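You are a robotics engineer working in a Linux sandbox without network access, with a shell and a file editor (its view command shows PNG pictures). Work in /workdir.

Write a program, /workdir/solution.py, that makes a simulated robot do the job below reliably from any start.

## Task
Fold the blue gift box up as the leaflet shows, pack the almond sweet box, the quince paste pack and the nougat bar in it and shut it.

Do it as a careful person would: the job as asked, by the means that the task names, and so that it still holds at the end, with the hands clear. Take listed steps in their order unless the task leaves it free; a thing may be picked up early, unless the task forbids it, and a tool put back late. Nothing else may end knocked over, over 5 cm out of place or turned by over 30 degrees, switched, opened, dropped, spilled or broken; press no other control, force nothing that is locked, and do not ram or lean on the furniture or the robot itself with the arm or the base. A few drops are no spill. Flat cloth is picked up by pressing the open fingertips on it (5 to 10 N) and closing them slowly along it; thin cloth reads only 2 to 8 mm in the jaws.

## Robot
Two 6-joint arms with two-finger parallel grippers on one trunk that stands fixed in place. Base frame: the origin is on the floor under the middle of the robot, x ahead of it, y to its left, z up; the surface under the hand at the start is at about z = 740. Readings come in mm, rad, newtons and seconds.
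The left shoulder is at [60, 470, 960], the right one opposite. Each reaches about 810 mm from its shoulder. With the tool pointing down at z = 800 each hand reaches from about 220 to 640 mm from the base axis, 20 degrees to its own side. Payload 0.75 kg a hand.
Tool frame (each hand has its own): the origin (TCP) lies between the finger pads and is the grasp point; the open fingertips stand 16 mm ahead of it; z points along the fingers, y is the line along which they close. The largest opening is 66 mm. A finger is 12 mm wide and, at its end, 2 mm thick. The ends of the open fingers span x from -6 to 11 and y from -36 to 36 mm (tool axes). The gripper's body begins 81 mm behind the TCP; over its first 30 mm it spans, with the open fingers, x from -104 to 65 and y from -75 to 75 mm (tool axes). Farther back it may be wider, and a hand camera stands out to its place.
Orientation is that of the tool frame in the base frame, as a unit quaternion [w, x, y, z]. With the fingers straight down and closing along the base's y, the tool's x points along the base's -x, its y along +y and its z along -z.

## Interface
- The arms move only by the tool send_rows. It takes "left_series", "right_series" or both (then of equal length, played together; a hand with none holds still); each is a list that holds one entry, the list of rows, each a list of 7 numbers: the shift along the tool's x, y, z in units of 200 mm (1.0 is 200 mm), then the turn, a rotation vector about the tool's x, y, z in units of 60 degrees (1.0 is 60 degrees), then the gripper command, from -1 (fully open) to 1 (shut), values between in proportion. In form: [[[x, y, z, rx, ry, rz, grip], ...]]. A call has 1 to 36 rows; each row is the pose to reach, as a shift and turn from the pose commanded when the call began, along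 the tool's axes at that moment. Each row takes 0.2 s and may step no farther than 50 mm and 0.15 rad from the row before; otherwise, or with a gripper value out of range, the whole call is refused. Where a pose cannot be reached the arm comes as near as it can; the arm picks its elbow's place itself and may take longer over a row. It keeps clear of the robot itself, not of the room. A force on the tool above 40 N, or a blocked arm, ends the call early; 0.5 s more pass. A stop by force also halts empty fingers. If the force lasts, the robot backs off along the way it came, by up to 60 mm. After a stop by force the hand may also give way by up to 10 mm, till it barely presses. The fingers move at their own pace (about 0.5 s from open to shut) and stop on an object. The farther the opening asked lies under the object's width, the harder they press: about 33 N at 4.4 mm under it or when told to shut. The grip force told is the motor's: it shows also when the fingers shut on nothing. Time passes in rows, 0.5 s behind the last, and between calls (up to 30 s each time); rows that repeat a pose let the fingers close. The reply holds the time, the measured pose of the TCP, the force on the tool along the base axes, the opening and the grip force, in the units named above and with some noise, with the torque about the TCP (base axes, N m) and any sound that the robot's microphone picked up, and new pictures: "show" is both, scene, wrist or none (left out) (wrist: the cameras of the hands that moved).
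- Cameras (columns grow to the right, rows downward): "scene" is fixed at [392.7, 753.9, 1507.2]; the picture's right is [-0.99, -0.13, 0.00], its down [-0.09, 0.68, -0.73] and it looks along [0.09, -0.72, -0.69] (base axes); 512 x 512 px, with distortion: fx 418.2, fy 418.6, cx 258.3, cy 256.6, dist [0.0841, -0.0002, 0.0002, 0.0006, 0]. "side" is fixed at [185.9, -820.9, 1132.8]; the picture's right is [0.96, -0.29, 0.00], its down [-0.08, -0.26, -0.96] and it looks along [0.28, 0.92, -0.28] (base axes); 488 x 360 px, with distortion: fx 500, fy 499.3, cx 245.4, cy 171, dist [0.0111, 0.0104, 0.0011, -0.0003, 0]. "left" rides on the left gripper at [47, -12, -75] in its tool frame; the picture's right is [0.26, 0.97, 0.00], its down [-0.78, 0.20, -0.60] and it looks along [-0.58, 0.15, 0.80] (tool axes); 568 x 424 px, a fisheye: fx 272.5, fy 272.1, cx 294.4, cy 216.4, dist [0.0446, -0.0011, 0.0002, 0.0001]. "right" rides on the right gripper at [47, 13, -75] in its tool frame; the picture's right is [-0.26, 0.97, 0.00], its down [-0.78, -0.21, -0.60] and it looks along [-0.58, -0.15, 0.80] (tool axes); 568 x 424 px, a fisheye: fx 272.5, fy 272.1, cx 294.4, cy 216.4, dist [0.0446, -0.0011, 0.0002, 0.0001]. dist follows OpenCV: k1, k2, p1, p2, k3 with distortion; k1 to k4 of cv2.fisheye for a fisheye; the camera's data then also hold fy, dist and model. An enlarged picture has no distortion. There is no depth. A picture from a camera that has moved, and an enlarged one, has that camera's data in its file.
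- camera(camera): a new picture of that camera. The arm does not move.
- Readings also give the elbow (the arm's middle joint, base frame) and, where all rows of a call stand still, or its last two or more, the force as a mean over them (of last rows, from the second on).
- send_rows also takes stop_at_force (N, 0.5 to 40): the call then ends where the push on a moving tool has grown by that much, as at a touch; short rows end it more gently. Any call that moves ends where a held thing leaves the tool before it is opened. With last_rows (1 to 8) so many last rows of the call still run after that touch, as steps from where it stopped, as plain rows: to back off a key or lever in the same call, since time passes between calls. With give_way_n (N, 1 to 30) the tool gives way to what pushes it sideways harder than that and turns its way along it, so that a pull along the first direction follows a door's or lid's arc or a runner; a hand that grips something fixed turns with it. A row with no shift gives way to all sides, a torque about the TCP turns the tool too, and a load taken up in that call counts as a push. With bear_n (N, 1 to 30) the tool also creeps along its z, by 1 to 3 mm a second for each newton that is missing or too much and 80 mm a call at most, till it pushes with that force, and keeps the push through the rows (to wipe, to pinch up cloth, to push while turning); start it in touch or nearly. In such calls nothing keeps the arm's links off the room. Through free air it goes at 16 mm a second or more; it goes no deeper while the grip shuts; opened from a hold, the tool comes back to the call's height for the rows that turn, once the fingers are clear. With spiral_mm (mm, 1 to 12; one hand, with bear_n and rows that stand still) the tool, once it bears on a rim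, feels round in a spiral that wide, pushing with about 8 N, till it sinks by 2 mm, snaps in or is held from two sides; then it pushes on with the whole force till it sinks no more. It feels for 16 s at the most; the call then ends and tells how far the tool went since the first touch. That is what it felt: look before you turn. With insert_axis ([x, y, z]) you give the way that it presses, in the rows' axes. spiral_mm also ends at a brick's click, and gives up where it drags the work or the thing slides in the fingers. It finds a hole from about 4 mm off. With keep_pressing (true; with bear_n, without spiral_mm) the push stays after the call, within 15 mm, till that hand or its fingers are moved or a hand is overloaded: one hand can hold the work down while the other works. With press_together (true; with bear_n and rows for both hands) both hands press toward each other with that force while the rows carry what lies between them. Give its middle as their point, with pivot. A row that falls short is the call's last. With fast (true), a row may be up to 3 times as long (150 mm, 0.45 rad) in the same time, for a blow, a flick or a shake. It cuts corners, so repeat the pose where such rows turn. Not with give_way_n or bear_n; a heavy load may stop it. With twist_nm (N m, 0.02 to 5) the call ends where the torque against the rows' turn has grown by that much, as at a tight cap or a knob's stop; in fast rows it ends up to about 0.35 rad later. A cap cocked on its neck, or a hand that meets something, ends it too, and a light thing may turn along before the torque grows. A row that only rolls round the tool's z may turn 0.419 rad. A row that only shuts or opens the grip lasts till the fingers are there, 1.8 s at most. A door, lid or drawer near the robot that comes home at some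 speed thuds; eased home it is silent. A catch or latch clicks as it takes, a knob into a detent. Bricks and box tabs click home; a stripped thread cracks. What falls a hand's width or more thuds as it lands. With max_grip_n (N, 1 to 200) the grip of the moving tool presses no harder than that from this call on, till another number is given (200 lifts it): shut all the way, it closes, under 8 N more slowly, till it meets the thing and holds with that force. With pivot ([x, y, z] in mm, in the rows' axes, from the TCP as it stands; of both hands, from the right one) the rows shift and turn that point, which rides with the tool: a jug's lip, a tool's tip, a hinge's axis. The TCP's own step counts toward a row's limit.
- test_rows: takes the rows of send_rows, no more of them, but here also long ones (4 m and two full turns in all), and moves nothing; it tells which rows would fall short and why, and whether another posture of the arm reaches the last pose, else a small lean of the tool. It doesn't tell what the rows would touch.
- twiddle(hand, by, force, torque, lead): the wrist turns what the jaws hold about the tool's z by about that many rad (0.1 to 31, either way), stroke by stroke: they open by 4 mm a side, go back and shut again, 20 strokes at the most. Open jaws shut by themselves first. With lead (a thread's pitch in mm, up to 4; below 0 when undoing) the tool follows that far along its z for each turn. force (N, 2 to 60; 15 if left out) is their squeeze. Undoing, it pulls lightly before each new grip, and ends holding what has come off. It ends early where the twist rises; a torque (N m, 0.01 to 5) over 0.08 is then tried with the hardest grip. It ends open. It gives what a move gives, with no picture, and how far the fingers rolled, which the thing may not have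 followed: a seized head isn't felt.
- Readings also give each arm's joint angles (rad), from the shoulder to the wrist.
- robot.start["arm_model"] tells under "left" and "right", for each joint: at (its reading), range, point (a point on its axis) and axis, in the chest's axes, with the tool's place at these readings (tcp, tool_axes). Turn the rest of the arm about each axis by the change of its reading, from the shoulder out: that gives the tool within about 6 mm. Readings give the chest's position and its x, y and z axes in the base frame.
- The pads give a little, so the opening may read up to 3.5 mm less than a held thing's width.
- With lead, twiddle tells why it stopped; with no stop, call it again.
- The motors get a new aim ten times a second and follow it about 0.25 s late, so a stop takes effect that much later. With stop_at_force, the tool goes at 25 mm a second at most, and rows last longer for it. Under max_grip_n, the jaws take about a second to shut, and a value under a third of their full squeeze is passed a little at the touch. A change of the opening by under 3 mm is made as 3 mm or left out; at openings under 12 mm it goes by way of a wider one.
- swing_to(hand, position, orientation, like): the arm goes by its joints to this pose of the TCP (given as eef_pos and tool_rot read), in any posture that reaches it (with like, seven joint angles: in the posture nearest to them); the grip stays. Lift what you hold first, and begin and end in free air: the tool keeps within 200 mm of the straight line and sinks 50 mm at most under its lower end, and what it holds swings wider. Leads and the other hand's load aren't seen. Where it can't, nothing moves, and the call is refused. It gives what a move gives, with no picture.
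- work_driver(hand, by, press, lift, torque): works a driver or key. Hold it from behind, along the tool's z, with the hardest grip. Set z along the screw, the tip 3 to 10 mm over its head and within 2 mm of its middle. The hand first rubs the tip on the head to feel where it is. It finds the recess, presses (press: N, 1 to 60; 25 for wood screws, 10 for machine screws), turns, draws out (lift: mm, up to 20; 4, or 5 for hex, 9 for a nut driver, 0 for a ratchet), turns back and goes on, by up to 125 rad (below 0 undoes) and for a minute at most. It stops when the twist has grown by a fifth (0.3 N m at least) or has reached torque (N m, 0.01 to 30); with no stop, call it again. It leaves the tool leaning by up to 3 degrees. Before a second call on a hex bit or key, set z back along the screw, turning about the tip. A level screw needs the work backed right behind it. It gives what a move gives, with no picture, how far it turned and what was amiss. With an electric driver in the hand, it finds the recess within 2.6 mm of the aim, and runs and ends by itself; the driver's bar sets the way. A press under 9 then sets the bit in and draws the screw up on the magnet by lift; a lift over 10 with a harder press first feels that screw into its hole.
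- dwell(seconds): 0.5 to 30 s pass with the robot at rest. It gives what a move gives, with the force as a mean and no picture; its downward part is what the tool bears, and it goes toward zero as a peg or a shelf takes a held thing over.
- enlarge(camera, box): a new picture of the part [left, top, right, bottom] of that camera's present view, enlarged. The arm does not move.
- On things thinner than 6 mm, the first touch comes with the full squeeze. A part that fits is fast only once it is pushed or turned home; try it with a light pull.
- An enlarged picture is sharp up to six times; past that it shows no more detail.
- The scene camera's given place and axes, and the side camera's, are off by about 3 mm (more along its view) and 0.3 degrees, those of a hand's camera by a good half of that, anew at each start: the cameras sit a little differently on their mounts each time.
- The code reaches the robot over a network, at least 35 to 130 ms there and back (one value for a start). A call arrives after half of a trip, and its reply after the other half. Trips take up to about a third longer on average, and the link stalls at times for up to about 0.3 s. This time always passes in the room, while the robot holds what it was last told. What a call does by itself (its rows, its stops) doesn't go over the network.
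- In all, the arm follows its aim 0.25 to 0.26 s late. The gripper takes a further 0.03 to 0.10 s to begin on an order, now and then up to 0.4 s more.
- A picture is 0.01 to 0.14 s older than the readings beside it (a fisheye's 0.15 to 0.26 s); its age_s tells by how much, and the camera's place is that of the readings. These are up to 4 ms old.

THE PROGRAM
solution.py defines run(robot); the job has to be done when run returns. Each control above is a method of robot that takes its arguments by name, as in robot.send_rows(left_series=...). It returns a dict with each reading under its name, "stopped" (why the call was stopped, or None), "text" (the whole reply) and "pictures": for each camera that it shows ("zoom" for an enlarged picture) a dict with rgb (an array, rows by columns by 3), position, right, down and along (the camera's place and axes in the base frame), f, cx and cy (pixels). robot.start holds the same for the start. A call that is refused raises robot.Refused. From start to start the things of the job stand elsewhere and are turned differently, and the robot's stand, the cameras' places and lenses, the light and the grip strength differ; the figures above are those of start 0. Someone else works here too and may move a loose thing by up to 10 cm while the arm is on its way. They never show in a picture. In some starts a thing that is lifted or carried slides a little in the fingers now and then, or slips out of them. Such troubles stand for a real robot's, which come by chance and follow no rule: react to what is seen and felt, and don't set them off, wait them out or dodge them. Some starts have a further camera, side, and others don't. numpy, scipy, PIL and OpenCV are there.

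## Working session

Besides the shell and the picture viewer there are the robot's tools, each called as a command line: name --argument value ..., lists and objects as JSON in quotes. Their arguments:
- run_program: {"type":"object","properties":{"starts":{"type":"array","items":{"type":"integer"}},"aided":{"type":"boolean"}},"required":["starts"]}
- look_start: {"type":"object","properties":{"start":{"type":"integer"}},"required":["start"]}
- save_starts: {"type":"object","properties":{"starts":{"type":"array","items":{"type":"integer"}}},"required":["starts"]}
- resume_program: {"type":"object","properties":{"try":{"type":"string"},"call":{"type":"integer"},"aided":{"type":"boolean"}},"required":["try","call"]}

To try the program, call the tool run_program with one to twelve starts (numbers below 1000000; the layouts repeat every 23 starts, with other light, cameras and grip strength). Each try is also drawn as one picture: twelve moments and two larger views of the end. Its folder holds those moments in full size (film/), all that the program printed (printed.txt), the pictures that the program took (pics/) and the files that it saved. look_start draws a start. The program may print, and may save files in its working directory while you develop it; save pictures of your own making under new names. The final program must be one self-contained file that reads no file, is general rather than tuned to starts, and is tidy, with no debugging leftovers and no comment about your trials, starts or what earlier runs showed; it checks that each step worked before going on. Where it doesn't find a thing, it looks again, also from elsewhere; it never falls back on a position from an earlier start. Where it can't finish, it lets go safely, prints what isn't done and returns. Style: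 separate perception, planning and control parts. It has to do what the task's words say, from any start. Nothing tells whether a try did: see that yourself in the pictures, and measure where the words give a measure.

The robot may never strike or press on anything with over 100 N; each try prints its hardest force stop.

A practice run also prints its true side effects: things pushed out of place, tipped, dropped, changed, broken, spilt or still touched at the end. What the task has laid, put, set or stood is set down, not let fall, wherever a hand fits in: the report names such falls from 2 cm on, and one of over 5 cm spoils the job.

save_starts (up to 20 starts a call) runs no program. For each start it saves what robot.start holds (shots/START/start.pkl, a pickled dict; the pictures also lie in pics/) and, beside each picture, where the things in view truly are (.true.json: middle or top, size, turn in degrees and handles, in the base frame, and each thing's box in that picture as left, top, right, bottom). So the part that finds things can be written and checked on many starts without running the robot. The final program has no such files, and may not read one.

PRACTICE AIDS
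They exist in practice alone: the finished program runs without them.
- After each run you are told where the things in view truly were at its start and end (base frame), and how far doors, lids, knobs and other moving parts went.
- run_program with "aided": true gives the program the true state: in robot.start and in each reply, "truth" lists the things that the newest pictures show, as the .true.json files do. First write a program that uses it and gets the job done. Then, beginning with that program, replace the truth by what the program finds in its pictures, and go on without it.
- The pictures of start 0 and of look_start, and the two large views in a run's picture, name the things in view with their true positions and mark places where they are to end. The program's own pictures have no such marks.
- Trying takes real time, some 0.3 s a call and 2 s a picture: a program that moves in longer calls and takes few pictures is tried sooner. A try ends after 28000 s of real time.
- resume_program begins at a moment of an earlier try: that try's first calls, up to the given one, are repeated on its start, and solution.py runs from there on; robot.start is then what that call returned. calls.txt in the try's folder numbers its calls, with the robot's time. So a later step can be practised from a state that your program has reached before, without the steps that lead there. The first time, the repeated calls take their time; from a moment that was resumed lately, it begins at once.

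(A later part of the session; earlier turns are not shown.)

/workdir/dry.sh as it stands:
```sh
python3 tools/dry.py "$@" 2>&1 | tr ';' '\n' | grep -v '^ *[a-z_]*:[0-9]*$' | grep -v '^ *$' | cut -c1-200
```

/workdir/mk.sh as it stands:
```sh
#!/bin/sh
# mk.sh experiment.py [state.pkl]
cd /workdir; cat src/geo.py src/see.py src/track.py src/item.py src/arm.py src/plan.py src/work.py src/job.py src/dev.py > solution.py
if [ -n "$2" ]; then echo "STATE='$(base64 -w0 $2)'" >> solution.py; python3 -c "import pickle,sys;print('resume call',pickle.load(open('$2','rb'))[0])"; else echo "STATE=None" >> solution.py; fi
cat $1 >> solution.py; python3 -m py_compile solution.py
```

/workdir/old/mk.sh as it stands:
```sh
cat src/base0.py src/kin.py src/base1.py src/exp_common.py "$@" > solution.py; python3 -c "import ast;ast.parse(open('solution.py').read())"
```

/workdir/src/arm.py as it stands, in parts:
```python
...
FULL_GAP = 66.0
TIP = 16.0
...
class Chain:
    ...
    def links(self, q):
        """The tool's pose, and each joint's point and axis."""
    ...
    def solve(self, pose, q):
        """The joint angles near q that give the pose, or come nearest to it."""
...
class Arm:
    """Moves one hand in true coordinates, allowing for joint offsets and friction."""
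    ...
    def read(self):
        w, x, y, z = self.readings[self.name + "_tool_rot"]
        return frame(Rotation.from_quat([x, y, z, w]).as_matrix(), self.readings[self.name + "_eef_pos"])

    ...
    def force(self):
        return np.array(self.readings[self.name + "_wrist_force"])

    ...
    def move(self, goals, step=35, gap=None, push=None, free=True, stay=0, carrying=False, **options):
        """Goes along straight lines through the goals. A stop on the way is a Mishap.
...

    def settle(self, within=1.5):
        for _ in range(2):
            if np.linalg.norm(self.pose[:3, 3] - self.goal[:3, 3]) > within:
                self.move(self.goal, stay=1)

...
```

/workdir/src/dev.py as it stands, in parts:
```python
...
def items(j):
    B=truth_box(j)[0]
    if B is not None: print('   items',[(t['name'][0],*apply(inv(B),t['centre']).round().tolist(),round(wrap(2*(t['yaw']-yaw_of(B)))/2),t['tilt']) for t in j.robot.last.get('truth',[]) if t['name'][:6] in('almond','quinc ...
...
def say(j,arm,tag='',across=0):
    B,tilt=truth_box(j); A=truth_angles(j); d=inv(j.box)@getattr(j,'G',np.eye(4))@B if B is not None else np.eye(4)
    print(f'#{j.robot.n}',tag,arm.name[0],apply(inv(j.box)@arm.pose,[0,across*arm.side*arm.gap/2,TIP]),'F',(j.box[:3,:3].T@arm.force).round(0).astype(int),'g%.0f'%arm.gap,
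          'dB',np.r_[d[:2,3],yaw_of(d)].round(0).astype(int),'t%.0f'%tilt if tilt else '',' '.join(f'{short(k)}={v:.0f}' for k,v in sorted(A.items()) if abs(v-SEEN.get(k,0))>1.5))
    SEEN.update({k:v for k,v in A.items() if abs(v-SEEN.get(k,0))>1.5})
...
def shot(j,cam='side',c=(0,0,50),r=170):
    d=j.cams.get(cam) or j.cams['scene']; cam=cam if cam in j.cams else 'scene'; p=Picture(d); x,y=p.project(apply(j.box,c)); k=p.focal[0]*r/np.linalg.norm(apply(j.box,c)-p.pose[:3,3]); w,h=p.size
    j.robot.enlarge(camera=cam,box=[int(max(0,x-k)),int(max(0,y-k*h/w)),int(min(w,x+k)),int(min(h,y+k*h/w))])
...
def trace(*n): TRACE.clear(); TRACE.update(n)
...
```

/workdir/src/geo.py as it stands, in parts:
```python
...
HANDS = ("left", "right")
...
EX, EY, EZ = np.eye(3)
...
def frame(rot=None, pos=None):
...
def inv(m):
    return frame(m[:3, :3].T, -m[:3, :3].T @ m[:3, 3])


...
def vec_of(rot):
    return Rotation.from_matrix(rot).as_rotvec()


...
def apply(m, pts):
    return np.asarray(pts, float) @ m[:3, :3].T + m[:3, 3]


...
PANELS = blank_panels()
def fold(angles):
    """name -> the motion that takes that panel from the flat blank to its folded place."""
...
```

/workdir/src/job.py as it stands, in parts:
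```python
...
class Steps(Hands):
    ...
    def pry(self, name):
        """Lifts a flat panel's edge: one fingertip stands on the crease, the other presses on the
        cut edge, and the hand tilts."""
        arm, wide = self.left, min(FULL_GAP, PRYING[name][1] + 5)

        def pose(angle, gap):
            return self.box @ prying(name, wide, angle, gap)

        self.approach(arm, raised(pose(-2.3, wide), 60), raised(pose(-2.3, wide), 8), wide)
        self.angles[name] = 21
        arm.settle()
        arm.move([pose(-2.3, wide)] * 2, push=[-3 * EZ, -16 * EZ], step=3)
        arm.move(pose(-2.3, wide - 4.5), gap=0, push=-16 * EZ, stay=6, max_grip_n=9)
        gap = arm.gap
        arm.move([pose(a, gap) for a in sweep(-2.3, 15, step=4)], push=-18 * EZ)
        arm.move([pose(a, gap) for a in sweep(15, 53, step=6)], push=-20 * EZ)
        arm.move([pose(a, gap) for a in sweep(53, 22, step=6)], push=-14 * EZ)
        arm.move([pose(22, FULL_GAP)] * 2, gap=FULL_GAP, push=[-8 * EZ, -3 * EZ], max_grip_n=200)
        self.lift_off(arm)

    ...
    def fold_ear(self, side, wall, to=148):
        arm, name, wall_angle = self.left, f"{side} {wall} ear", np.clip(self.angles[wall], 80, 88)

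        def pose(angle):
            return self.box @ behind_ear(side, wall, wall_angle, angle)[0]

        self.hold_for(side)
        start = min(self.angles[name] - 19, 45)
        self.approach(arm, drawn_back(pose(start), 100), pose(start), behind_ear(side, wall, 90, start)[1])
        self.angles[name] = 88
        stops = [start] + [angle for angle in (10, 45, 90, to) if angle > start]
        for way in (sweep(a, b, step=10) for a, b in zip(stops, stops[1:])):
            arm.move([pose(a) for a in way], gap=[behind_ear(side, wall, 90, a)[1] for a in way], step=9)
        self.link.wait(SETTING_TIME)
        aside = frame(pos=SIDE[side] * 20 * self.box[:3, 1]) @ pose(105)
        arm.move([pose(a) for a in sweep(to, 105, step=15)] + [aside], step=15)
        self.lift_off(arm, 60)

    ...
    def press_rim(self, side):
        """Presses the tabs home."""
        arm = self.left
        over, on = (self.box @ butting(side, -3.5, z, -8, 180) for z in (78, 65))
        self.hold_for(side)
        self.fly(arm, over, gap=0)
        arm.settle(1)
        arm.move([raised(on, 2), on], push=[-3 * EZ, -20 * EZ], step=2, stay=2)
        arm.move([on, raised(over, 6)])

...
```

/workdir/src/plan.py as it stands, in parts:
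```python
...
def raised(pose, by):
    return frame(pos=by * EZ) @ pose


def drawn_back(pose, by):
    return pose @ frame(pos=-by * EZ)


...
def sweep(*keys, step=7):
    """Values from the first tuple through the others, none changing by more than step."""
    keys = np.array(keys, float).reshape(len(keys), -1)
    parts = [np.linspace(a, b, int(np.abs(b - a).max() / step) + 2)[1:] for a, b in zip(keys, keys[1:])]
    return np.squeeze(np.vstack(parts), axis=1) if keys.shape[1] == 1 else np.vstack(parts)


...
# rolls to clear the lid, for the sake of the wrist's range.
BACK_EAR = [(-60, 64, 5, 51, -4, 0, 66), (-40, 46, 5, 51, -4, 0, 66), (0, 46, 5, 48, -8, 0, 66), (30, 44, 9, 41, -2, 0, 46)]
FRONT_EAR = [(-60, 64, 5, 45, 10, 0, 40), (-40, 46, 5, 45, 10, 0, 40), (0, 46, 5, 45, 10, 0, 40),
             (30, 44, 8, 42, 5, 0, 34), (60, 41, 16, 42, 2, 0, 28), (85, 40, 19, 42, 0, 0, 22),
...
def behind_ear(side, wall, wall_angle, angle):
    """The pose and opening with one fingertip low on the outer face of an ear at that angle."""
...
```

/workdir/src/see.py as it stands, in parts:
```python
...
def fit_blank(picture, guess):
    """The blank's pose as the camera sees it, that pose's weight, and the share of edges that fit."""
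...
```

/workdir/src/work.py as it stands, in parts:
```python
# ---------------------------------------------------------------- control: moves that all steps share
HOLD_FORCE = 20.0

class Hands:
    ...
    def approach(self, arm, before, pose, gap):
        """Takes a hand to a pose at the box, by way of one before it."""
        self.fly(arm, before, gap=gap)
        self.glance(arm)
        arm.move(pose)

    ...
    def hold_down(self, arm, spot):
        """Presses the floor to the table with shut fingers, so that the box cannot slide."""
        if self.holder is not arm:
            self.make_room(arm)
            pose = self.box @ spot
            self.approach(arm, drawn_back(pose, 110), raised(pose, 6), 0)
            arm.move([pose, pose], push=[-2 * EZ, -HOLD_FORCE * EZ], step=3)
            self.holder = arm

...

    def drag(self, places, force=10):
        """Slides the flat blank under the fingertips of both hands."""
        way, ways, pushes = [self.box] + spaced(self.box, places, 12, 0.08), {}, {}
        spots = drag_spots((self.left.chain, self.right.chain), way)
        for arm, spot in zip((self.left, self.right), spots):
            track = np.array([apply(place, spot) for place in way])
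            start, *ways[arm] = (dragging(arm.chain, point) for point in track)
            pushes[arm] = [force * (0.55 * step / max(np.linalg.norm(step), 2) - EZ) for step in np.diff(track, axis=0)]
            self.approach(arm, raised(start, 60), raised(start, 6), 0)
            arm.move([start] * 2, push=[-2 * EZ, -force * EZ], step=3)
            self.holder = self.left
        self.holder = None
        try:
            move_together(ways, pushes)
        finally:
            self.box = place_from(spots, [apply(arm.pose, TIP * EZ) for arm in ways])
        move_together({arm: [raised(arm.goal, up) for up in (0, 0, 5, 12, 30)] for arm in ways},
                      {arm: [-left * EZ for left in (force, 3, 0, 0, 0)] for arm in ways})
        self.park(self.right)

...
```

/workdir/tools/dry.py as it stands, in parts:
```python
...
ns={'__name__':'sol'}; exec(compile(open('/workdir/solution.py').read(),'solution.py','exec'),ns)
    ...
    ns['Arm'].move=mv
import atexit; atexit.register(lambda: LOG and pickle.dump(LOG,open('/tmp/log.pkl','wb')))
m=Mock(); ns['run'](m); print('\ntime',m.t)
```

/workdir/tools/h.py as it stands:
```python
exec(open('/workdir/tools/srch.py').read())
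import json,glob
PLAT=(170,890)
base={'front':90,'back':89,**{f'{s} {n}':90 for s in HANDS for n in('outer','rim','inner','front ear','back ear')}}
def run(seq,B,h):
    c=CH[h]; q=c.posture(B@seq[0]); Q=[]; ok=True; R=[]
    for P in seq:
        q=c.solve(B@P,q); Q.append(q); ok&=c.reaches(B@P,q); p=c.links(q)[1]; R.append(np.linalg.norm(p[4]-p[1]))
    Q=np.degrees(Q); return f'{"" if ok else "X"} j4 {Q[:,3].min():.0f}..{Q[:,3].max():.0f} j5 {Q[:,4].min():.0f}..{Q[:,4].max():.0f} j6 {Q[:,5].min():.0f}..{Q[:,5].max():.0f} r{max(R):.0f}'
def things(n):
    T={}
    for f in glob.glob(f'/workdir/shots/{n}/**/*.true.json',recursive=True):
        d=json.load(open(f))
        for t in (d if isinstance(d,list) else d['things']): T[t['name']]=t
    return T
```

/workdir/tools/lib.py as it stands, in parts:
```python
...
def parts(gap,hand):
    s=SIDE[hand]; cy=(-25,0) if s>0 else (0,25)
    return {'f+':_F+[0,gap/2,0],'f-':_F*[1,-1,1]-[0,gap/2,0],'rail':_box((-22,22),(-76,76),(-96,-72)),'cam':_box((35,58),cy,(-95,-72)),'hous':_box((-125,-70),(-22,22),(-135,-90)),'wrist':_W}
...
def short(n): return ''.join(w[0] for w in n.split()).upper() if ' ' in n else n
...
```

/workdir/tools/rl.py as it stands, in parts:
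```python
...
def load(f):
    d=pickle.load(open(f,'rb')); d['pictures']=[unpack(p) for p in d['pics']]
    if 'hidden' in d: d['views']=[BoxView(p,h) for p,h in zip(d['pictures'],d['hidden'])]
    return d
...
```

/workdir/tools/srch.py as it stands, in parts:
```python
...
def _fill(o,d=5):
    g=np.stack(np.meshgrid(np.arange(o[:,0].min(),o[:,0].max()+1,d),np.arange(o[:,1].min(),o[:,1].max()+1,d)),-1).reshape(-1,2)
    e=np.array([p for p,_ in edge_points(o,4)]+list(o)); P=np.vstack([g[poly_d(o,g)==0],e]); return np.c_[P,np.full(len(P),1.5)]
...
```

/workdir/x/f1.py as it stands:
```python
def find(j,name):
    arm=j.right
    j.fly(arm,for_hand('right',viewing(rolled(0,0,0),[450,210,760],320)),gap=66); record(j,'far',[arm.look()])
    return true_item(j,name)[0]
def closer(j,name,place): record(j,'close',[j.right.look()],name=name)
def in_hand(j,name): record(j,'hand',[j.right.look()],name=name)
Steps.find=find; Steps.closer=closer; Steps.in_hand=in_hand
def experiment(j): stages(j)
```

```bash
cd /workdir && export OMP_NUM_THREADS=1; cat > /tmp/p.py <<'EOF'
exec(open('/workdir/tools/rl.py').read().split("if __name__")[0])
for s in (1,2,14,20):
  for f in sorted(glob.glob(f'runs/062_start{s}/glance_*.pkl'))[:9]:
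    d=load(f); p=d['pictures'][0]; B,A=d['args']
    if max(abs(a) for a in A.values())>30: continue
    seen,w,sh=fit_blank(p,B); M=p.pose@seen; tip=apply(p.tool,TIP*EZ)
    e=apply(inv(M),tip)-apply(inv(B),tip)
    print(s,f[-8:-4],p.hand,'share %.2f'%sh,'tip at',apply(inv(B),tip).round(),'true-believed',e,'tilt',np.degrees(vec_of((inv(B)@M)[:3,:3])))
EOF
python3 /tmp/p.py
```

```text
1 0054 left share 0.72 tip at [117.  71.  63.] true-believed [ 0.9 -0.3 -0.1] tilt [-0.   0.1 -0.1]
1 0071 left share 0.59 tip at [  2. 189.  62.] true-believed [1.8 0.1 0.4] tilt [-0.5 -0.  -0.3]
1 0088 left share 0.92 tip at [   3. -191.   59.] true-believed [-1.3 -1.5 -1.6] tilt [-0.1  0.1 -0.1]
1 0105 left share 0.74 tip at [116.  72.  62.] true-believed [ 1.  -0.8  0. ] tilt [-0.1  0.   0.1]
1 0127 left share 0.87 tip at [114.  69.  66.] true-believed [-0.5 -0.9 -1.2] tilt [ 0.3  0.3 -0.1]
1 0144 left share 0.60 tip at [-88.  29.  59.] true-believed [ 4.3 -2.3  7.4] tilt [-3.1 -3.7  0.4]
1 0161 left share 0.49 tip at [-91.  27.  58.] true-believed [ 5.3 -3.5 10.5] tilt [-4.4 -4.7  0.6]
1 0179 left share 0.43 tip at [260.   0.  61.] true-believed [ 0.8 -0.8 -1.9] tilt [ 1.8 -0.6  0.2]
1 0197 left share 0.43 tip at [ 83.   1. 103.] true-believed [ -1.2   1.8 -20.1] tilt [-0.3  0.6  0.4]
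2 0054 left share 0.79 tip at [120.  74.  66.] true-believed [ 0.   0.1 -1.5] tilt [0.3 0.3 0.4]
2 0071 left share 0.79 tip at [119.  75.  65.] true-believed [ 0.1  1.2 -1.3] tilt [0.5 0.  0.2]
2 0088 left share 0.57 tip at [  2. 191.  62.] true-believed [0.2 0.8 0. ] tilt [-0.  -0.1 -0.2]
2 0106 left share 0.87 tip at [   6. -190.   60.] true-believed [-1.6  0.6 -1.8] tilt [-0.1  0.2  0.2]
2 0125 left share 0.77 tip at [119.  75.  65.] true-believed [-0.5  1.9 -1.1] tilt [ 0.5 -0.   0.1]
2 0142 left share 0.88 tip at [114.  67.  66.] true-believed [ 0.9  0.8 -1. ] tilt [ 0.2 -0.2  0.1]
2 0159 left share 0.55 tip at [-89.  22.  60.] true-believed [ 7.1 -2.1  8.2] tilt [-3.2 -4.3  0.8]
2 0177 left share 0.43 tip at [260.  -2.  63.] true-believed [ 1.4 -0.2 -1.6] tilt [ 1.  -0.9  0.1]
2 0195 left share 0.43 tip at [ 84.  -5. 106.] true-believed [  0.    3.1 -19.1] tilt [-0.1  0.   0.3]
14 0054 left share 0.85 tip at [120.  69.  66.] true-believed [-0.3  0.6 -1.4] tilt [ 0.3  0.3 -0.1]
14 0071 left share 0.71 tip at [118.  71.  64.] true-believed [-0.4 -0.5  0.2] tilt [-0.3  0.2 -0.1]
14 0088 left share 0.54 tip at [  3. 191.  62.] true-believed [-0.   1.6 -0.7] tilt [ 0.5 -0.3 -0.2]
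14 0107 left share 0.82 tip at [   5. -190.   61.] true-believed [-0.6 -1.4 -1.6] tilt [-0.2  0.2  0. ]
14 0124 left share 0.74 tip at [117.  73.  65.] true-believed [-0.4  1.  -1.2] tilt [ 0.2  0.1 -0. ]
14 0141 left share 0.84 tip at [112.  69.  64.] true-believed [-0.5  0.5 -1.5] tilt [ 0.5 -0.   0.1]
14 0158 left share 0.68 tip at [-89.  26.  61.] true-believed [ 0.7 -0.6  1. ] tilt [-0.7 -0.9  0.2]
14 0176 left share 0.46 tip at [258.  -3.  63.] true-believed [ 0.7  1.3 -2.5] tilt [ 1.7 -0.5  0.2]
14 0194 left share 0.43 tip at [ 84.  -6. 105.] true-believed [  0.1   2.6 -17.3] tilt [ 0.1 -0.3  0.2]
20 0054 left share 0.88 tip at [112.  67.  65.] true-believed [-0.2 -1.  -1.1] tilt [ 0.1 -0.1 -0.3]
20 0071 left share 0.75 tip at [116.  71.  64.] true-believed [-0.5 -1.4  0. ] tilt [-0.3  0.3 -0.3]
20 0088 left share 0.56 tip at [  2. 191.  63.] true-believed [ 2.1  0.4 -0.5] tilt [ 0.2 -0.6 -0.3]
20 0105 left share 0.55 tip at [  3. 191.  63.] true-believed [ 2.2  1.9 -1.8] tilt [ 1.2 -0.4 -0.4]
20 0123 left share 0.58 tip at [  2. 191.  62.] true-believed [ 2.7  0.8 -0.7] tilt [ 0.4 -0.5 -0.3]
20 0142 left share 0.89 tip at [   4. -190.   60.] true-believed [-0.9 -1.3 -1.8] tilt [-0.1  0.1 -0.1]
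20 0161 left share 0.67 tip at [117.  72.  64.] true-believed [ 0.5 -1.6 -0.2] tilt [-0.2 -0.2 -0.3]
20 0178 left share 0.87 tip at [113.  69.  64.] true-believed [-0.1 -0.5 -1.3] tilt [ 0.1 -0.1 -0.1]
20 0195 left share 0.56 tip at [-89.  26.  60.] true-believed [ 6.2 -3.3 10.8] tilt [-4.4 -5.2  0.7]
```

```bash
cd /workdir && python3 - <<'EOF'
s=open('tools/dry.py').read()
s=s.replace("import atexit;","""if 'FORCE' in os.environ:
    K=np.array([80,180,180,60,80,30])*1e3; _lead=ns['Arm'].lead
    def lead(self,poses,pushes):
        out,lag=_lead(self,poses,pushes); q=self.q; F=[]
        for P,C,push in zip(poses,out,pushes):
            q=self.chain.solve(P,q); qc=self.chain.solve(C,q); _,pts,ax=self.chain.links(q)
            F.append(np.linalg.solve(np.hstack([np.cross(ax,P[:3,3]-pts),ax]),K*(qc-q))[:3]+push)
        n=np.linalg.norm(F,axis=1); i=n.argmax()
        if n[i]>float(os.environ['FORCE']): print('FORCE',[f.function+':%d'%(f.lineno-f.frame.f_code.co_firstlineno) for f in inspect.stack(0) if f.function not in('lead','move','through')][:2],self.name,'row',i,'of',len(n),F[i].round(),round(n[i]),'push',np.round(pushes[i]))
        return out,lag
    ns['Arm'].lead=lead
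import atexit;""")
open('tools/dry.py','w').write(s)
EOF
sh mk.sh x/f1.py; FORCE=24 BOARD=-60 sh dry.sh | grep FORCE
```

```text
FORCE ['fly:3', '_look:2'] left row 0 of 13 [-18.  19.  -4.] 26 push [0. 0. 0.]
FORCE ['move_together:6', 'drag:16'] right row 2 of 5 [-14. -29.  11.] 34 push [0. 0. 0.]
FORCE ['fly:3', 'park:2'] right row 1 of 20 [-14. -24.   7.] 28 push [0. 0. 0.]
FORCE ['pry:15', '<lambda>:0'] left row 6 of 7 [  5.  -4. -25.] 26 push [ -0.  -0. -20.]
FORCE ['pry:15', '<lambda>:0'] left row 0 of 7 [ -4.   6. -24.] 25 push [ -0.  -0. -20.]
FORCE ['move_together:6', 'drag:13'] right row 0 of 22 [-11. -43.   2.] 45 push [  4.  -4. -10.]
FORCE ['move_together:6', 'drag:16'] right row 2 of 5 [-21. -32.  12.] 40 push [0. 0. 0.]
FORCE ['fly:3', 'park:2'] right row 1 of 20 [-18. -25.   8.] 32 push [0. 0. 0.]
FORCE ['pry:12', '<lambda>:0'] left row 0 of 7 [-13.  20.  -8.] 25 push [ -0.  -0. -16.]
FORCE ['pry:15', '<lambda>:0'] left row 3 of 7 [ -5.   5. -24.] 25 push [ -0.  -0. -20.]
FORCE ['pry:15', '<lambda>:0'] left row 6 of 7 [  6.  -5. -25.] 26 push [ -0.  -0. -20.]
FORCE ['hold_down:6', 'raise_front:8'] left row 7 of 8 [  3.  -2. -25.] 26 push [ -0.  -0. -20.]
FORCE ['raise_front:14', 'attempt:7'] right row 0 of 20 [-14. -20.  10.] 27 push [-0.  0.  2.]
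FORCE ['raise_front:15', 'attempt:7'] right row 3 of 4 [  9.  20. -10.] 25 push [-0.  4. -8.]
FORCE ['raise_front:17', 'attempt:7'] right row 1 of 18 [-18. -29.  10.] 35 push [0. 0. 0.]
FORCE ['let_go:8', 'slide:8'] left row 0 of 1 [-13.  21.   6.] 26 push [0. 0. 0.]
FORCE ['fly:3', '_look:2'] left row 0 of 9 [-15.  24.   3.] 28 push [0. 0. 0.]
FORCE ['hold_down:6', 'raise_back:13'] right row 7 of 8 [  5.  14. -24.] 28 push [ -0.  -0. -20.]
FORCE ['lift_off:1', 'let_go:6'] right row 7 of 10 [-15. -27.   7.] 32 push [0. 0. 0.]
FORCE ['raise_back:27', 'attempt:7'] left row 0 of 19 [-20.  29. -14.] 38 push [  0.   0. -14.]
FORCE ['fly:3', '_look:2'] left row 1 of 12 [-13.  19. -10.] 25 push [0. 0. 0.]
FORCE ['slide:4', 'bring:17'] left row 0 of 13 [-14.  21.   6.] 26 push [0. 0. 0.]
FORCE ['hold_down:6', 'hold_for:3'] right row 7 of 8 [  8.  14. -24.] 29 push [ -0.  -0. -20.]
FORCE ['approach:4', 'fold_ear:8'] left row 0 of 3 [-31.  -0.   8.] 32 push [0. 0. 0.]
FORCE ['fold_ear:12', '<lambda>:0'] left row 0 of 9 [-24.   3.  10.] 26 push [0. 0. 0.]
FORCE ['press_rim:7', '_press:0'] left row 10 of 13 [ -3.   3. -25.] 25 push [ -0.  -0. -20.]
FORCE ['lift_off:1', 'let_go:6'] right row 6 of 10 [-18. -31.  11.] 37 push [0. 0. 0.]
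FORCE ['slide:4', 'bring:13'] left row 21 of 30 [-22.  18.   6.] 29 push [0. 0. 0.]
FORCE ['slide:4', 'bring:13'] left row 1 of 3 [-16.  21.   6.] 27 push [0. 0. 0.]
FORCE ['let_go:10', 'slide:8'] left row 2 of 3 [-16.  20.   4.] 26 push [0. 0. 0.]
FORCE ['fly:3', '_look:2'] left row 1 of 30 [-14.  20.   4.] 25 push [0. 0. 0.]
FORCE ['fly:3', '_look:2'] left row 0 of 11 [-16.  16.  -8.] 24 push [0. 0. 0.]
FORCE ['fly:3', '_look:2'] left row 0 of 11 [-15.  17.  -8.] 24 push [0. 0. 0.]
FORCE ['fly:3', '_look:2'] left row 0 of 11 [-17.  20.  -8.] 27 push [0. 0. 0.]
FORCE ['fly:3', '_look:2'] left row 0 of 11 [-18.  21.  -8.] 29 push [0. 0. 0.]
FORCE ['fly:3', '_look:2'] left row 0 of 12 [-19.  24.  -9.] 33 push [0. 0. 0.]
FORCE ['press_rim:7', '_press:0'] left row 10 of 13 [ -3.   4. -24.] 25 push [ -0.  -0. -20.]
FORCE ['fly:3', 'park:2'] right row 1 of 28 [-11. -24.   4.] 27 push [0. 0. 0.]
FORCE ['slide:4', 'bring:9'] right row 0 of 13 [-12. -25.   8.] 29 push [0. 0. 0.]
FORCE ['let_go:8', 'slide:8'] right row 0 of 1 [-24. -30.   8.] 39 push [0. 0. 0.]
FORCE ['let_go:10', 'slide:8'] right row 2 of 3 [-21. -28.   5.] 35 push [0. 0. 0.]
FORCE ['fly:3', 'park:2'] right row 1 of 17 [-18. -23.   3.] 29 push [0. 0. 0.]
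FORCE ['pack:15', '<lambda>:0'] right row 0 of 4 [-16. -39.   4.] 42 push [0. 0. 0.]
FORCE ['pack:19', '<lambda>:0'] right row 0 of 7 [-17. -38.   8.] 42 push [0. 0. 0.]
FORCE ['fly:3', 'park:2'] right row 1 of 18 [-12. -30.   2.] 32 push [0. 0. 0.]
FORCE ['pack:15', '<lambda>:0'] right row 0 of 4 [-13. -31.   5.] 34 push [0. 0. 0.]
FORCE ['pack:19', '<lambda>:0'] right row 0 of 7 [-15. -36.   8.] 40 push [0. 0. 0.]
FORCE ['fly:3', 'park:2'] right row 1 of 19 [-12. -27.   3.] 30 push [0. 0. 0.]
FORCE ['pack:15', '<lambda>:0'] right row 0 of 4 [-18. -42.   4.] 46 push [0. 0. 0.]
FORCE ['pack:19', '<lambda>:0'] right row 0 of 7 [-16. -37.   7.] 41 push [0. 0. 0.]
FORCE ['fly:3', 'park:2'] right row 1 of 19 [-12. -29.   2.] 31 push [0. 0. 0.]
FORCE ['slide:4', 'bring:9'] right row 0 of 12 [-22. -26.   8.] 35 push [0. 0. 0.]
FORCE ['fly:3', '_look:2'] left row 1 of 12 [-13.  20.  -7.] 24 push [0. 0. 0.]
FORCE ['start_wing:8', 'right_wing:3'] right row 0 of 14 [-17. -42.   0.] 45 push [0. 0. 0.]
FORCE ['fly:3', 'park:2'] right row 1 of 29 [ -8. -24.   4.] 26 push [0. 0. 0.]
FORCE ['fly:3', 'approach:2'] left row 21 of 23 [ 27. -20.  10.] 35 push [0. 0. 0.]
FORCE ['approach:4', 'shut_lid:16'] left row 0 of 1 [-46.  34. -10.] 58 push [0. 0. 0.]
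FORCE ['shut_lid:17', 'attempt:7'] left row 0 of 7 [-39.  28.  -7.] 49 push [-0.  0. -0.]
FORCE ['shut_lid:18', 'attempt:7'] left row 0 of 12 [-21.  17.  -4.] 27 push [-0.  0. -2.]
FORCE ['shut_lid:22', 'attempt:7'] right row 6 of 7 [-27. -24.  12.] 38 push [0. 0. 0.]
FORCE ['settle:3', 'shut_lid:23'] right row 0 of 2 [-26. -24.  12.] 38 push [0. 0. 0.]
FORCE ['shut_lid:31', 'attempt:7'] right row 1 of 5 [-25. -21.  11.] 35 push [0. 0. 0.]
```

```bash
cd /workdir && python3 - <<'EOF'
def sub(f,a,b):
    s=open(f).read(); assert s.count(a)==1,(f,a,s.count(a)); open(f,'w').write(s.replace(a,b))
sub('src/job.py','''        start = min(self.angles[name] - 19, 45)
        self.approach(arm, drawn_back(pose(start), 100), pose(start), behind_ear(side, wall, 90, start)[1])
        self.angles[name] = 88
        stops = [start] + [angle for angle in (10, 45, 90, to) if angle > start]
''','''        stops = (-60, 10, 45, 90, to)
        self.approach(arm, drawn_back(pose(stops[0]), 100), pose(stops[0]), behind_ear(side, wall, 90, stops[0])[1])
        self.angles[name] = 88
''')
EOF
cat > x/g2.py <<'EOF'
def experiment(j):
    trace('pry')
    try: j.pry('left inner')
    except Mishap as m: say(j,j.left,'stop')
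EOF
sh mk.sh x/g2.py runs/062_start20/state_0085.pkl
```

```text
resume call 85
```

resume_program --try "062_start20" --call 85 --aided true

```text
start 20: the program ran to its end; ended at 178 s after 7 calls; force stops 1, the hardest at 44 N; side effects: none; picture: runs/065_start20/film.png
truly, at the start (base frame, mm): blue gift box middle [385.0, 37.0, 741.0], turned -26.0 degrees; almond sweet box middle [477.0, -306.0, 761.0], turned -105.0 degrees; blue gift box inside top [387.0, 41.0, 743.0], turned -26.0 degrees; quince paste pack middle [394.0, -280.0, 761.0], turned -114.0 degrees; nougat bar middle [318.0, -255.0, 762.0], turned -104.0 degrees; blue gift box left outer wall middle [278.0, 90.0, 741.0], turned to -0.0 degrees (shut 90.0, open 0.0); sweets board middle [399.0, -281.0, 746.0], turned -108.0 degrees; blue gift box back wall middle [424.0, 117.0, 741.0], turned to -0.0 degrees (shut 90.0, open 0.0); blue gift box left back ear middle [325.0, 164.0, 741.0], turned to 0.0 degrees (shut 90.0, open 0.0); blue gift box left wall top middle [246.0, 106.0, 741.0], turned to -0.0 degrees (shut 90.0, open 0.0); blue gift box front wall middle [347.0, -41.0, 741.0], turned to 0.0 degrees (shut 90.0, open 0.0); blue gift box left front ear middle [248.0, 8.0, 741.0], turned to -0.0 degrees (shut 90.0, open 0.0); blue gift box left inner wall middle [216.0, 121.0, 741.0], turned to -0.0 degrees (shut 90.0, open 0.0); blue gift box right outer wall middle [493.0, -16.0, 741.0], turned to -0.0 degrees (shut 90.0, open 0.0); blue gift box left lid wing middle [373.0, 238.0, 741.0], turned to 0.0 degrees (shut 90.0, open 0.0); blue gift box lid middle [462.0, 194.0, 741.0], turned to -0.0 degrees (shut 90.0, open 0.0)
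truly, at the end (base frame, mm): blue gift box middle [346.0, 257.0, 741.0], turned -87.0 degrees; almond sweet box middle [477.0, -306.0, 761.0], turned -105.0 degrees; blue gift box inside top [350.0, 257.0, 743.0], turned -87.0 degrees; quince paste pack middle [394.0, -280.0, 761.0], turned -114.0 degrees; nougat bar middle [318.0, -255.0, 762.0], turned -104.0 degrees; blue gift box left inner wall middle [337.0, 446.0, 742.0], turned to 1.4 degrees (shut 90.0, open 0.0); blue gift box left wall top middle [338.0, 412.0, 742.0], turned to 0.1 degrees (shut 90.0, open 0.0); blue gift box left outer wall middle [340.0, 377.0, 742.0], turned to 0.0 degrees (shut 90.0, open 0.0); blue gift box left back ear middle [427.0, 371.0, 742.0], turned to 0.3 degrees (shut 90.0, open 0.0); blue gift box left front ear middle [254.0, 363.0, 742.0], turned to 0.2 degrees (shut 90.0, open 0.0); blue gift box left lid wing middle [515.0, 365.0, 742.0], turned to 0.5 degrees (shut 90.0, open 0.0); blue gift box back wall middle [434.0, 261.0, 742.0], turned to 0.0 degrees (shut 90.0, open 0.0); blue gift box front wall middle [258.0, 253.0, 742.0], turned to 0.2 degrees (shut 90.0, open 0.0); blue gift box lid middle [520.0, 265.0, 741.0], turned to -0.0 degrees (shut 90.0, open 0.0); blue gift box right outer wall middle [351.0, 137.0, 741.0], turned to 0.0 degrees (shut 90.0, open 0.0); blue gift box right back ear middle [437.0, 151.0, 742.0], turned to 0.4 degrees (shut 90.0, open 0.0)
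truly, parts that move: blue gift box left outer wall turns from 90 (shut) to 0 (open) degrees: -0 at the start, -0.1 to 0.1 on the way, 0 at the end; blue gift box back wall turns from 90 (shut) to 0 (open) degrees: -0 at the start, -0.1 to -0 on the way, 0 at the end; blue gift box left back ear turns from 90 (shut) to 0 (open) degrees: 0 at the start, 0 to 0.3 on the way, 0.3 at the end; blue gift box left wall top turns from 90 (shut) to 0 (open) degrees: -0 at the start, -0.1 to 0.1 on the way, 0.1 at the end; blue gift box front wall turns from 90 (shut) to 0 (open) degrees: 0 at the start, 0 to 0.2 on the way, 0.2 at the end; blue gift box left front ear turns from 90 (shut) to 0 (open) degrees: -0 at the start, -0 to 0.2 on the way, 0.2 at the end; blue gift box left inner wall turns from 90 (shut) to 0 (open) degrees: -0 at the start, -0 to 1.5 on the way, 1.4 at the end; blue gift box right outer wall turns from 90 (shut) to 0 (open) degrees: -0 at the start, -0.1 to 0.1 on the way, 0 at the end
#90 pry:11 l [  2.1 190.4   2.8] F [-2  2 35] g66 dB [3 1 0]  
#91 pry:12 l [  2.  188.6   3.1] F [-9  3 33] g62 dB [4 0 0]  
   stop 92 row 2 (left hand): the force on the tool passed its limit at 44 
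#92 stop l [  3.8 187.2   4.8] F [1 0 2] g60 dB [ 4 -3 -1]
```

```bash
cd /workdir && python3 - <<'EOF'
def sub(f,a,b):
    s=open(f).read(); assert s.count(a)==1,(f,a,s.count(a)); open(f,'w').write(s.replace(a,b))
sub('src/arm.py','''    def settle(self''','''    def bear(self, pose, force):
        """Sets the fingertips down at pose, and presses till force is read. Returns the push that this takes."""
        push = force / 3.5
        self.move([pose] * 2, push=[-2 * EZ, -push * EZ], step=3)
        push += np.clip(0.8 * (force - self.force[2]), -2, force / 2)
        self.move(pose, push=-push * EZ)
        return push

    def settle(self''')
sub('src/job.py','''        arm.move([pose(-2.3, wide)] * 2, push=[-3 * EZ, -16 * EZ], step=3)
        arm.move(pose(-2.3, wide - 4.5), gap=0, push=-16 * EZ, stay=6, max_grip_n=9)
        gap = arm.gap
        arm.move([pose(a, gap) for a in sweep(-2.3, 15, step=4)], push=-18 * EZ)
        arm.move([pose(a, gap) for a in sweep(15, 53, step=6)], push=-20 * EZ)
        arm.move([pose(a, gap) for a in sweep(53, 22, step=6)], push=-14 * EZ)
        arm.move([pose(22, FULL_GAP)] * 2, gap=FULL_GAP, push=[-8 * EZ, -3 * EZ], max_grip_n=200)
''','''        push = arm.bear(pose(-2.3, wide), 25)
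        arm.move(pose(-2.3, wide - 4.5), gap=0, push=-push * EZ, stay=6, max_grip_n=9)
        gap = arm.gap
        for start, stop, step, more in ((-2.3, 15, 4, 2), (15, 53, 6, 4), (53, 22, 6, -2)):
            arm.move([pose(a, gap) for a in sweep(start, stop, step=step)], push=-(push + more) * EZ)
        arm.move([pose(22, FULL_GAP)] * 2, gap=FULL_GAP, push=[-push / 2 * EZ, -3 * EZ], max_grip_n=200)
''')
sub('src/job.py','''        arm.move([raised(on, 2), on], push=[-3 * EZ, -20 * EZ], step=2, stay=2)
''','''        arm.bear(on, 26)
''')
sub('src/work.py','''            arm.move([pose, pose], push=[-2 * EZ, -HOLD_FORCE * EZ], step=3)
''','''            arm.bear(pose, HOLD_FORCE)
''')
sub('src/work.py','HOLD_FORCE = 20.0','HOLD_FORCE = 26.0')
sub('src/work.py','''            pushes[arm] = [force * (0.55 * step / max(np.linalg.norm(step), 2) - EZ) for step in np.diff(track, axis=0)]
            self.approach(arm, raised(start, 60), raised(start, 6), 0)
            arm.move([start] * 2, push=[-2 * EZ, -force * EZ], step=3)
''','''            self.approach(arm, raised(start, 60), raised(start, 6), 0)
            push = arm.bear(start, 17)
            pushes[arm] = [5.5 * step / max(np.linalg.norm(step), 2) - push * EZ for step in np.diff(track, axis=0)]
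''')
sub('src/work.py','def drag(self, places, force=10)','def drag(self, places)')
sub('src/work.py','''{arm: [-left * EZ for left in (force, 3, 0, 0, 0)] for arm in ways}''','''{arm: [share * arm.push[2] * EZ for share in (1, 0.3, 0, 0, 0)] for arm in ways}''')
EOF
cat > x/g2.py <<'EOF'
def experiment(j):
    trace('fold_ear')
    _m=Arm.move
    def m(self,*a,**k):
        try: return _m(self,*a,**k)
        finally: say(j,j.left); print('      R',j.right.force)
    Arm.move=m
    try: j.fold_ear('right','front')
    except Mishap as e: shot(j,'scene'); shot(j,'side')
EOF
sh mk.sh x/g2.py runs/062_start20/state_0348.pkl
```

```text
resume call 348
```

resume_program --try "062_start20" --call 348 --aided true

```text
start 20: the program ran to its end; ended at 734 s after 9 calls; force stops 2, the hardest at 45 N; side effects: sweet box is still touched; picture: runs/066_start20/film.png
truly, at the start (base frame, mm): blue gift box middle [385.0, 37.0, 741.0], turned -26.0 degrees; almond sweet box middle [477.0, -306.0, 761.0], turned -105.0 degrees; blue gift box inside top [387.0, 41.0, 743.0], turned -26.0 degrees; quince paste pack middle [394.0, -280.0, 761.0], turned -114.0 degrees; nougat bar middle [318.0, -255.0, 762.0], turned -104.0 degrees; blue gift box left outer wall middle [278.0, 90.0, 741.0], turned to -0.0 degrees (shut 90.0, open 0.0); sweets board middle [399.0, -281.0, 746.0], turned -108.0 degrees; blue gift box back wall middle [424.0, 117.0, 741.0], turned to -0.0 degrees (shut 90.0, open 0.0); blue gift box left back ear middle [325.0, 164.0, 741.0], turned to 0.0 degrees (shut 90.0, open 0.0); blue gift box left wall top middle [246.0, 106.0, 741.0], turned to -0.0 degrees (shut 90.0, open 0.0); blue gift box front wall middle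 [347.0, -41.0, 741.0], turned to 0.0 degrees (shut 90.0, open 0.0); blue gift box left front ear middle [248.0, 8.0, 741.0], turned to -0.0 degrees (shut 90.0, open 0.0); blue gift box left inner wall middle [216.0, 121.0, 741.0], turned to -0.0 degrees (shut 90.0, open 0.0); blue gift box right outer wall middle [493.0, -16.0, 741.0], turned to -0.0 degrees (shut 90.0, open 0.0); blue gift box left lid wing middle [373.0, 238.0, 741.0], turned to 0.0 degrees (shut 90.0, open 0.0); blue gift box lid middle [462.0, 194.0, 741.0], turned to -0.0 degrees (shut 90.0, open 0.0)
truly, at the end (base frame, mm): blue gift box middle [367.0, 224.0, 741.0], turned 67.0 degrees; almond sweet box middle [477.0, -306.0, 761.0], turned -105.0 degrees; blue gift box inside top [363.0, 226.0, 743.0], turned 67.0 degrees; quince paste pack middle [394.0, -280.0, 761.0], turned -114.0 degrees; nougat bar middle [318.0, -255.0, 762.0], turned -104.0 degrees; blue gift box left outer wall middle [320.0, 114.0, 742.0], turned to 0.1 degrees (shut 90.0, open 0.0); blue gift box left front ear middle [395.0, 97.0, 769.0], turned to -34.5 degrees (shut 90.0, open 0.0); blue gift box right inner wall middle [441.0, 396.0, 753.0], turned to 21.6 degrees (shut 90.0, open 0.0); blue gift box right wall top middle [428.0, 366.0, 742.0], turned to -0.4 degrees (shut 90.0, open 0.0); blue gift box front wall middle [424.0, 200.0, 772.0], turned to 80.0 degrees (shut 90.0, open 0.0); blue gift box right front ear middle [435.0, 288.0, 776.0], turned to 87.7 degrees (shut 90.0, open 0.0); blue gift box right outer wall middle [414.0, 334.0, 742.0], turned to 0.4 degrees (shut 90.0, open 0.0); blue gift box left wall top middle [306.0, 82.0, 742.0], turned to -0.5 degrees (shut 90.0, open 0.0); blue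 gift box right back ear middle [368.0, 317.0, 775.0], turned to 88.0 degrees (shut 90.0, open 0.0); blue gift box left back ear middle [255.0, 159.0, 769.0], turned to -41.8 degrees (shut 90.0, open 0.0); blue gift box back wall middle [311.0, 248.0, 773.0], turned to 82.4 degrees (shut 90.0, open 0.0)
truly, parts that move: blue gift box left outer wall turns from 90 (shut) to 0 (open) degrees: -0 at the start, -0.1 to 0.6 on the way, 0.1 at the end; blue gift box back wall turns from 90 (shut) to 0 (open) degrees: -0 at the start, -0.7 to 161.4 on the way, 82.4 at the end; blue gift box left back ear turns from 90 (shut) to 0 (open) degrees: 0 at the start, -75.2 to 0.6 on the way, -41.8 at the end; blue gift box left wall top turns from 90 (shut) to 0 (open) degrees: -0 at the start, -1.5 to 0.6 on the way, -0.5 at the end; blue gift box front wall turns from 90 (shut) to 0 (open) degrees: 0 at the start, 0 to 156.5 on the way, 80 at the end; blue gift box left front ear turns from 90 (shut) to 0 (open) degrees: -0 at the start, -63.6 to 0.3 on the way, -34.5 at the end; blue gift box left inner wall turns from 90 (shut) to 0 (open) degrees: -0 at the start, -0 to 56.3 on the way, 21.7 at the end; blue gift box right outer wall turns from 90 (shut) to 0 (open) degrees: -0 at the start, -0.1 to 0.6 on the way, 0.4 at the end
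#349  l [-107.5 -178.1   84.1] F [10  4  1] g40 dB [0 0 0]  RFE=-35
      R [ 0.4 -3.1 31. ]
#350  l [ -93.  -111.    14.8] F [-1 -2  2] g40 dB [0 0 0]  front=88 RFE=-44
      R [-0.4 -3.5 31.1]
#351  l [ -33.1 -123.    16.7] F [-7 -2 -4] g37 dB [ 0 -1  0]  RFE=5
      R [-0.7 -3.4 30.7]
#352  l [ -14.5 -115.9   15.7] F [-7 -2 -3] g31 dB [ 0 -1  0]  front=90 RFE=40
      R [ 0.7 -2.8 31.5]
#353  l [ -8.2 -92.   18.6] F [-5 -3 -3] g16 dB [ 0 -1  0]  RFE=85
      R [ 0.1 -2.2 29.8]
#354  l [-34.4 -53.   18.6] F [ 0 -1  2] g0 dB [-2 -1 -1]  front=80 RFE=147
      R [ 0.6 -2.  30.2]
#356  l [-17.6 -95.8  19.6] F [5 3 2] g0 dB [-2 -1 -2]  RFE=88
      R [ 0.1 -2.8 29.5]
#357  l [ -15.3 -141.8   72.8] F [ 0  1 -4] g0 dB [-2 -1 -2]  
      R [-0.6 -2.9 30.3]
```

```bash
cd /workdir && sed -n 40,60p tools/lib.py; cat > /tmp/p.py <<'EOF'
exec(open('/workdir/tools/h.py').read())
from scipy.spatial import cKDTree
def dist(P,gap,ang,names):
    F=fold(ang); o=[]
    for n in names:
        t=cKDTree(apply(F[n],_fill(PANELS[n][3],1.5))); o.append(short(n)+':'+' '.join('%s %.0f'%(k,t.query(apply(P,v))[0].min()-1.5) for k,v in parts(gap,'left').items() if t.query(apply(P,v))[0].min()<16))
    return ' | '.join(o)
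for side in HANDS:
  for wall,e in (('front',-36),('back',-43)):
    n=f'{side} {wall} ear'; print(n)
    for a,back in ((-60,40),(-60,20),(-60,0),(-54,0),(-48,0),(-43,0)):
        P,g=behind_ear(side,wall,88,a); P=drawn_back(P,back)
        print('   ',a,back,'tips',apply(P,[2.6,g/2,16]).round(),apply(P,[2.6,-g/2,16]).round(),dist(P,g,{'front':93,'back':88,'lid':-30,n:e},[n,wall]))
EOF
python3 /tmp/p.py
```

```text
        for n,(_,_,_,o) in PANELS.items():
            L=apply(inv(F[n]),X); near=(np.abs(L[:,2]-1.5)<lim+2+r)&(L[:,:2]>o.min(0)-lim-r).all(1)&(L[:,:2]<o.max(0)+lim+r).all(1)
            if near.any():
                L=L[near]; d=np.hypot(poly_d(o,L[:,:2]),L[:,2]-1.5).min()-1.5-r
                if d<lim and (np.abs(F[n]-np.eye(4)).max()>1e-6): out.append('%s/%s %.0f'%(k,short(n),d))
    if other:
        from scipy.spatial import cKDTree
        for k2,v in parts(other[2],other[0]).items():
            t=cKDTree(apply(other[1],v))
            for k,X in G.items():
                d=t.query(X)[0].min()-(32 if k=='fore' else 0)
                if d<30: out.append('%s/O%s %.0f'%(k,k2,d))
    return ('' if ok else 'UNREACH ')+'q%s r%.0f '%(np.degrees(q).round().astype(int),np.linalg.norm(pts[4]-pts[1]))+' '.join(out)
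PLAT=(150,890)
left front ear
    -60 40 tips [-79. 139.  44.] [-118.  139.   37.] LFE:f+ 8 | front:
    -60 20 tips [-77. 125.  30.] [-116.  125.   23.] LFE:f+ 2 | front:
    -60 0 tips [-74. 111.  16.] [-114.  111.    9.] LFE:f+ -1 | front:
    -54 0 tips [-66. 114.  16.] [-106.  114.    9.] LFE:f+ 4 | front:
    -48 0 tips [-59. 115.  16.] [-98. 115.   9.] LFE:f+ 11 f- 9 | front:
    -43 0 tips [-52. 115.  16.] [-92. 115.   9.] LFE:f- 3 | front:
left back ear
    -60 40 tips [115. 143.  34.] [ 49. 143.  39.] LBE: | back:
    -60 20 tips [114. 127.  22.] [ 48. 127.  26.] LBE: | back:
    -60 0 tips [113. 112.   9.] [ 47. 112.  14.] LBE: | back:
    -54 0 tips [105. 114.   9.] [ 39. 114.  14.] LBE:f+ 11 | back:
    -48 0 tips [ 98. 116.  10.] [ 32. 116.  14.] LBE:f+ 3 | back:
    -43 0 tips [ 91. 116.  10.] [ 25. 116.  15.] LBE:f+ -1 | back:
right front ear
    -60 40 tips [-118. -139.   37.] [ -79. -139.   44.] RFE:f- 8 | front:
    -60 20 tips [-116. -125.   23.] [ -77. -125.   30.] RFE:f- 2 | front:
    -60 0 tips [-114. -111.    9.] [ -74. -111.   16.] RFE:f- -1 | front:
    -54 0 tips [-106. -114.    9.] [ -66. -114.   16.] RFE:f- 4 | front:
    -48 0 tips [ -98. -115.    9.] [ -59. -115.   16.] RFE:f+ 9 f- 11 | front:
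    -43 0 tips [ -92. -115.    9.] [ -52. -115.   16.] RFE:f+ 3 | front:
right back ear
    -60 40 tips [  49. -143.   39.] [ 115. -143.   34.] RBE: | back:
    -60 20 tips [  48. -127.   26.] [ 114. -127.   22.] RBE: | back:
    -60 0 tips [  47. -112.   14.] [ 113. -112.    9.] RBE: | back:
    -54 0 tips [  39. -114.   14.] [ 105. -114.    9.] RBE:f- 11 | back:
    -48 0 tips [  32. -116.   14.] [  98. -116.   10.] RBE:f- 3 | back:
    -43 0 tips [  25. -116.   15.] [  91. -116.   10.] RBE:f- -1 | back:
```

```bash
cd /workdir && python3 - <<'EOF'
def sub(f,a,b):
    s=open(f).read(); assert s.count(a)==1,(f,a,s.count(a)); open(f,'w').write(s.replace(a,b))
sub('src/plan.py','BACK_EAR = [(-60, 64,','BACK_EAR = [(-66, 53,')
sub('src/plan.py','FRONT_EAR = [(-60, 64, 5, 45, 10, 0, 40), (-40, 46, 5, 45, 10, 0, 40),','FRONT_EAR = [(-66, 50, 5, 45, 10, 0, 60), (-40, 45, 5, 45, 10, 0, 56),')
sub('src/job.py','stops = (-60,','stops = (-66,')
EOF
sed -i 's/((-60,40),(-60,20),(-60,0),(-54,0),(-48,0),(-43,0))/((-66,40),(-66,20),(-66,0),(-54,0))/' /tmp/p.py; python3 /tmp/p.py; sh mk.sh x/f1.py; BOARD=-60 sh dry.sh | grep -E "fold_ear|roll_flap|Error|time"
```

```text
left front ear
    -66 40 tips [-50. 128.  48.] [-109.  128.   37.] LFE: | front:
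    -66 20 tips [-47. 114.  33.] [-106.  114.   23.] LFE: | front:
    -66 0 tips [-45. 100.  19.] [-104.  100.    9.] LFE:f+ 13 | front:f+ 13
    -54 0 tips [-40. 108.  19.] [-97. 108.   9.] LFE:f- 9 | front:
left back ear
    -66 40 tips [108. 132.  35.] [ 42. 132.  39.] LBE:f+ 13 | back:
    -66 20 tips [107. 117.  22.] [ 41. 117.  27.] LBE:f+ 12 | back:
    -66 0 tips [106. 101.   9.] [ 40. 101.  14.] LBE:f+ 12 | back:
    -54 0 tips [ 98. 109.  10.] [ 32. 109.  14.] LBE:f+ 4 | back:
right front ear
    -66 40 tips [-109. -128.   37.] [ -50. -128.   48.] RFE: | front:
    -66 20 tips [-106. -114.   23.] [ -47. -114.   33.] RFE: | front:
    -66 0 tips [-104. -100.    9.] [ -45. -100.   19.] RFE:f- 13 | front:f- 13
    -54 0 tips [ -97. -108.    9.] [ -40. -108.   19.] RFE:f+ 9 | front:
right back ear
    -66 40 tips [  42. -132.   39.] [ 108. -132.   35.] RBE:f- 13 | back:
    -66 20 tips [  41. -117.   27.] [ 107. -117.   22.] RBE:f- 12 | back:
    -66 0 tips [  40. -101.   14.] [ 106. -101.    9.] RBE:f- 12 | back:
    -54 0 tips [  32. -109.   14.] [  98. -109.   10.] RBE:f- 4 | back:
   DRY ['fold_ear:8', '<lambda>:0'] left hous/RW 2
   DRY ['fold_ear:11', '<lambda>:0'] left cam/RI 10
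   DRY ['fold_ear:14', '<lambda>:0'] left hous/RFE 7
   DRY ['fold_ear:11', '<lambda>:0'] left rail/RW 7
   DRY ['fold_ear:14', '<lambda>:0'] left rail/RW 7
   DRY ['fold_ear:8', '<lambda>:0'] left cam/LI 4 | left hous/LW 2
   DRY ['fold_ear:11', '<lambda>:0'] left rail/LW 8
   DRY ['fold_ear:14', '<lambda>:0'] left rail/LW 6
   DRY ['through:2', 'roll_flap:15'] left rail/other cam 14 | left rail/other f+ 17 | left rail/other f- 23
   DRY ['through:2', 'roll_flap:17'] left rail/other cam 19 | left rail/other f+ 15 | left rail/other f- 21
   DRY ['through:2', 'roll_flap:18'] left rail/other f+ 17 | left rail/other f- 23
   DRY ['roll_flap:21', '<lambda>:0'] left rail/other f+ 21
time 1046.9000000000785
```

```bash
cd /workdir && sed -i 's/BACK_EAR = \[(-66, 53, 5, 51, -4, 0, 66), (-40, 46, 5, 51, -4, 0, 66)/BACK_EAR = [(-66, 60, 5, 51, -3, 0, 66), (-54, 50, 5, 51, -3, 0, 66), (-40, 46, 5, 51, -4, 0, 66)/; s/(-66, 60, 5, 51, -3, 0, 66), (-54/(-62, 60, 5, 50, -3, 0, 66), (-54/; s/FRONT_EAR = \[(-66, 50/FRONT_EAR = [(-62, 50/' src/plan.py && sed -i 's/stops = (-66,/stops = (-62,/' src/job.py && sh mk.sh x/f1.py; BOARD=-60 sh dry.sh | grep -E "fold_ear|Error|time"; sed -i 's/((-66,40),(-66,20),(-66,0),(-54,0))/((-62,20),(-62,0),(-54,0),(-49,0))/' /tmp/p.py; python3 /tmp/p.py | head -10
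```

```text
   DRY ['fold_ear:8', '<lambda>:0'] left hous/RW 4
   DRY ['fold_ear:11', '<lambda>:0'] left cam/RI 10
   DRY ['fold_ear:14', '<lambda>:0'] left hous/RFE 7
   DRY ['fold_ear:11', '<lambda>:0'] left rail/RW 7
   DRY ['fold_ear:14', '<lambda>:0'] left rail/RW 7
   DRY ['fold_ear:8', '<lambda>:0'] left cam/LI 4 | left hous/LW 1
   DRY ['fold_ear:11', '<lambda>:0'] left rail/LW 8
   DRY ['fold_ear:14', '<lambda>:0'] left rail/LW 6
time 1047.1000000000786
left front ear
    -62 20 tips [-46. 117.  34.] [-105.  117.   23.] LFE: | front:
    -62 0 tips [-43. 103.  19.] [-102.  103.    9.] LFE: | front:
    -54 0 tips [-40. 108.  19.] [-97. 108.   9.] LFE:f- 9 | front:
    -49 0 tips [-37. 110.  19.] [-94. 110.   9.] LFE:f- 6 | front:
left back ear
    -62 20 tips [111. 123.  22.] [ 45. 123.  26.] LBE: | back:
    -62 0 tips [111. 108.   9.] [ 45. 108.  13.] LBE: | back:
    -54 0 tips [ 98. 109.  10.] [ 32. 109.  13.] LBE:f+ 4 | back:
    -49 0 tips [ 95. 112.  10.] [ 29. 112.  14.] LBE:f+ 0 | back:
```

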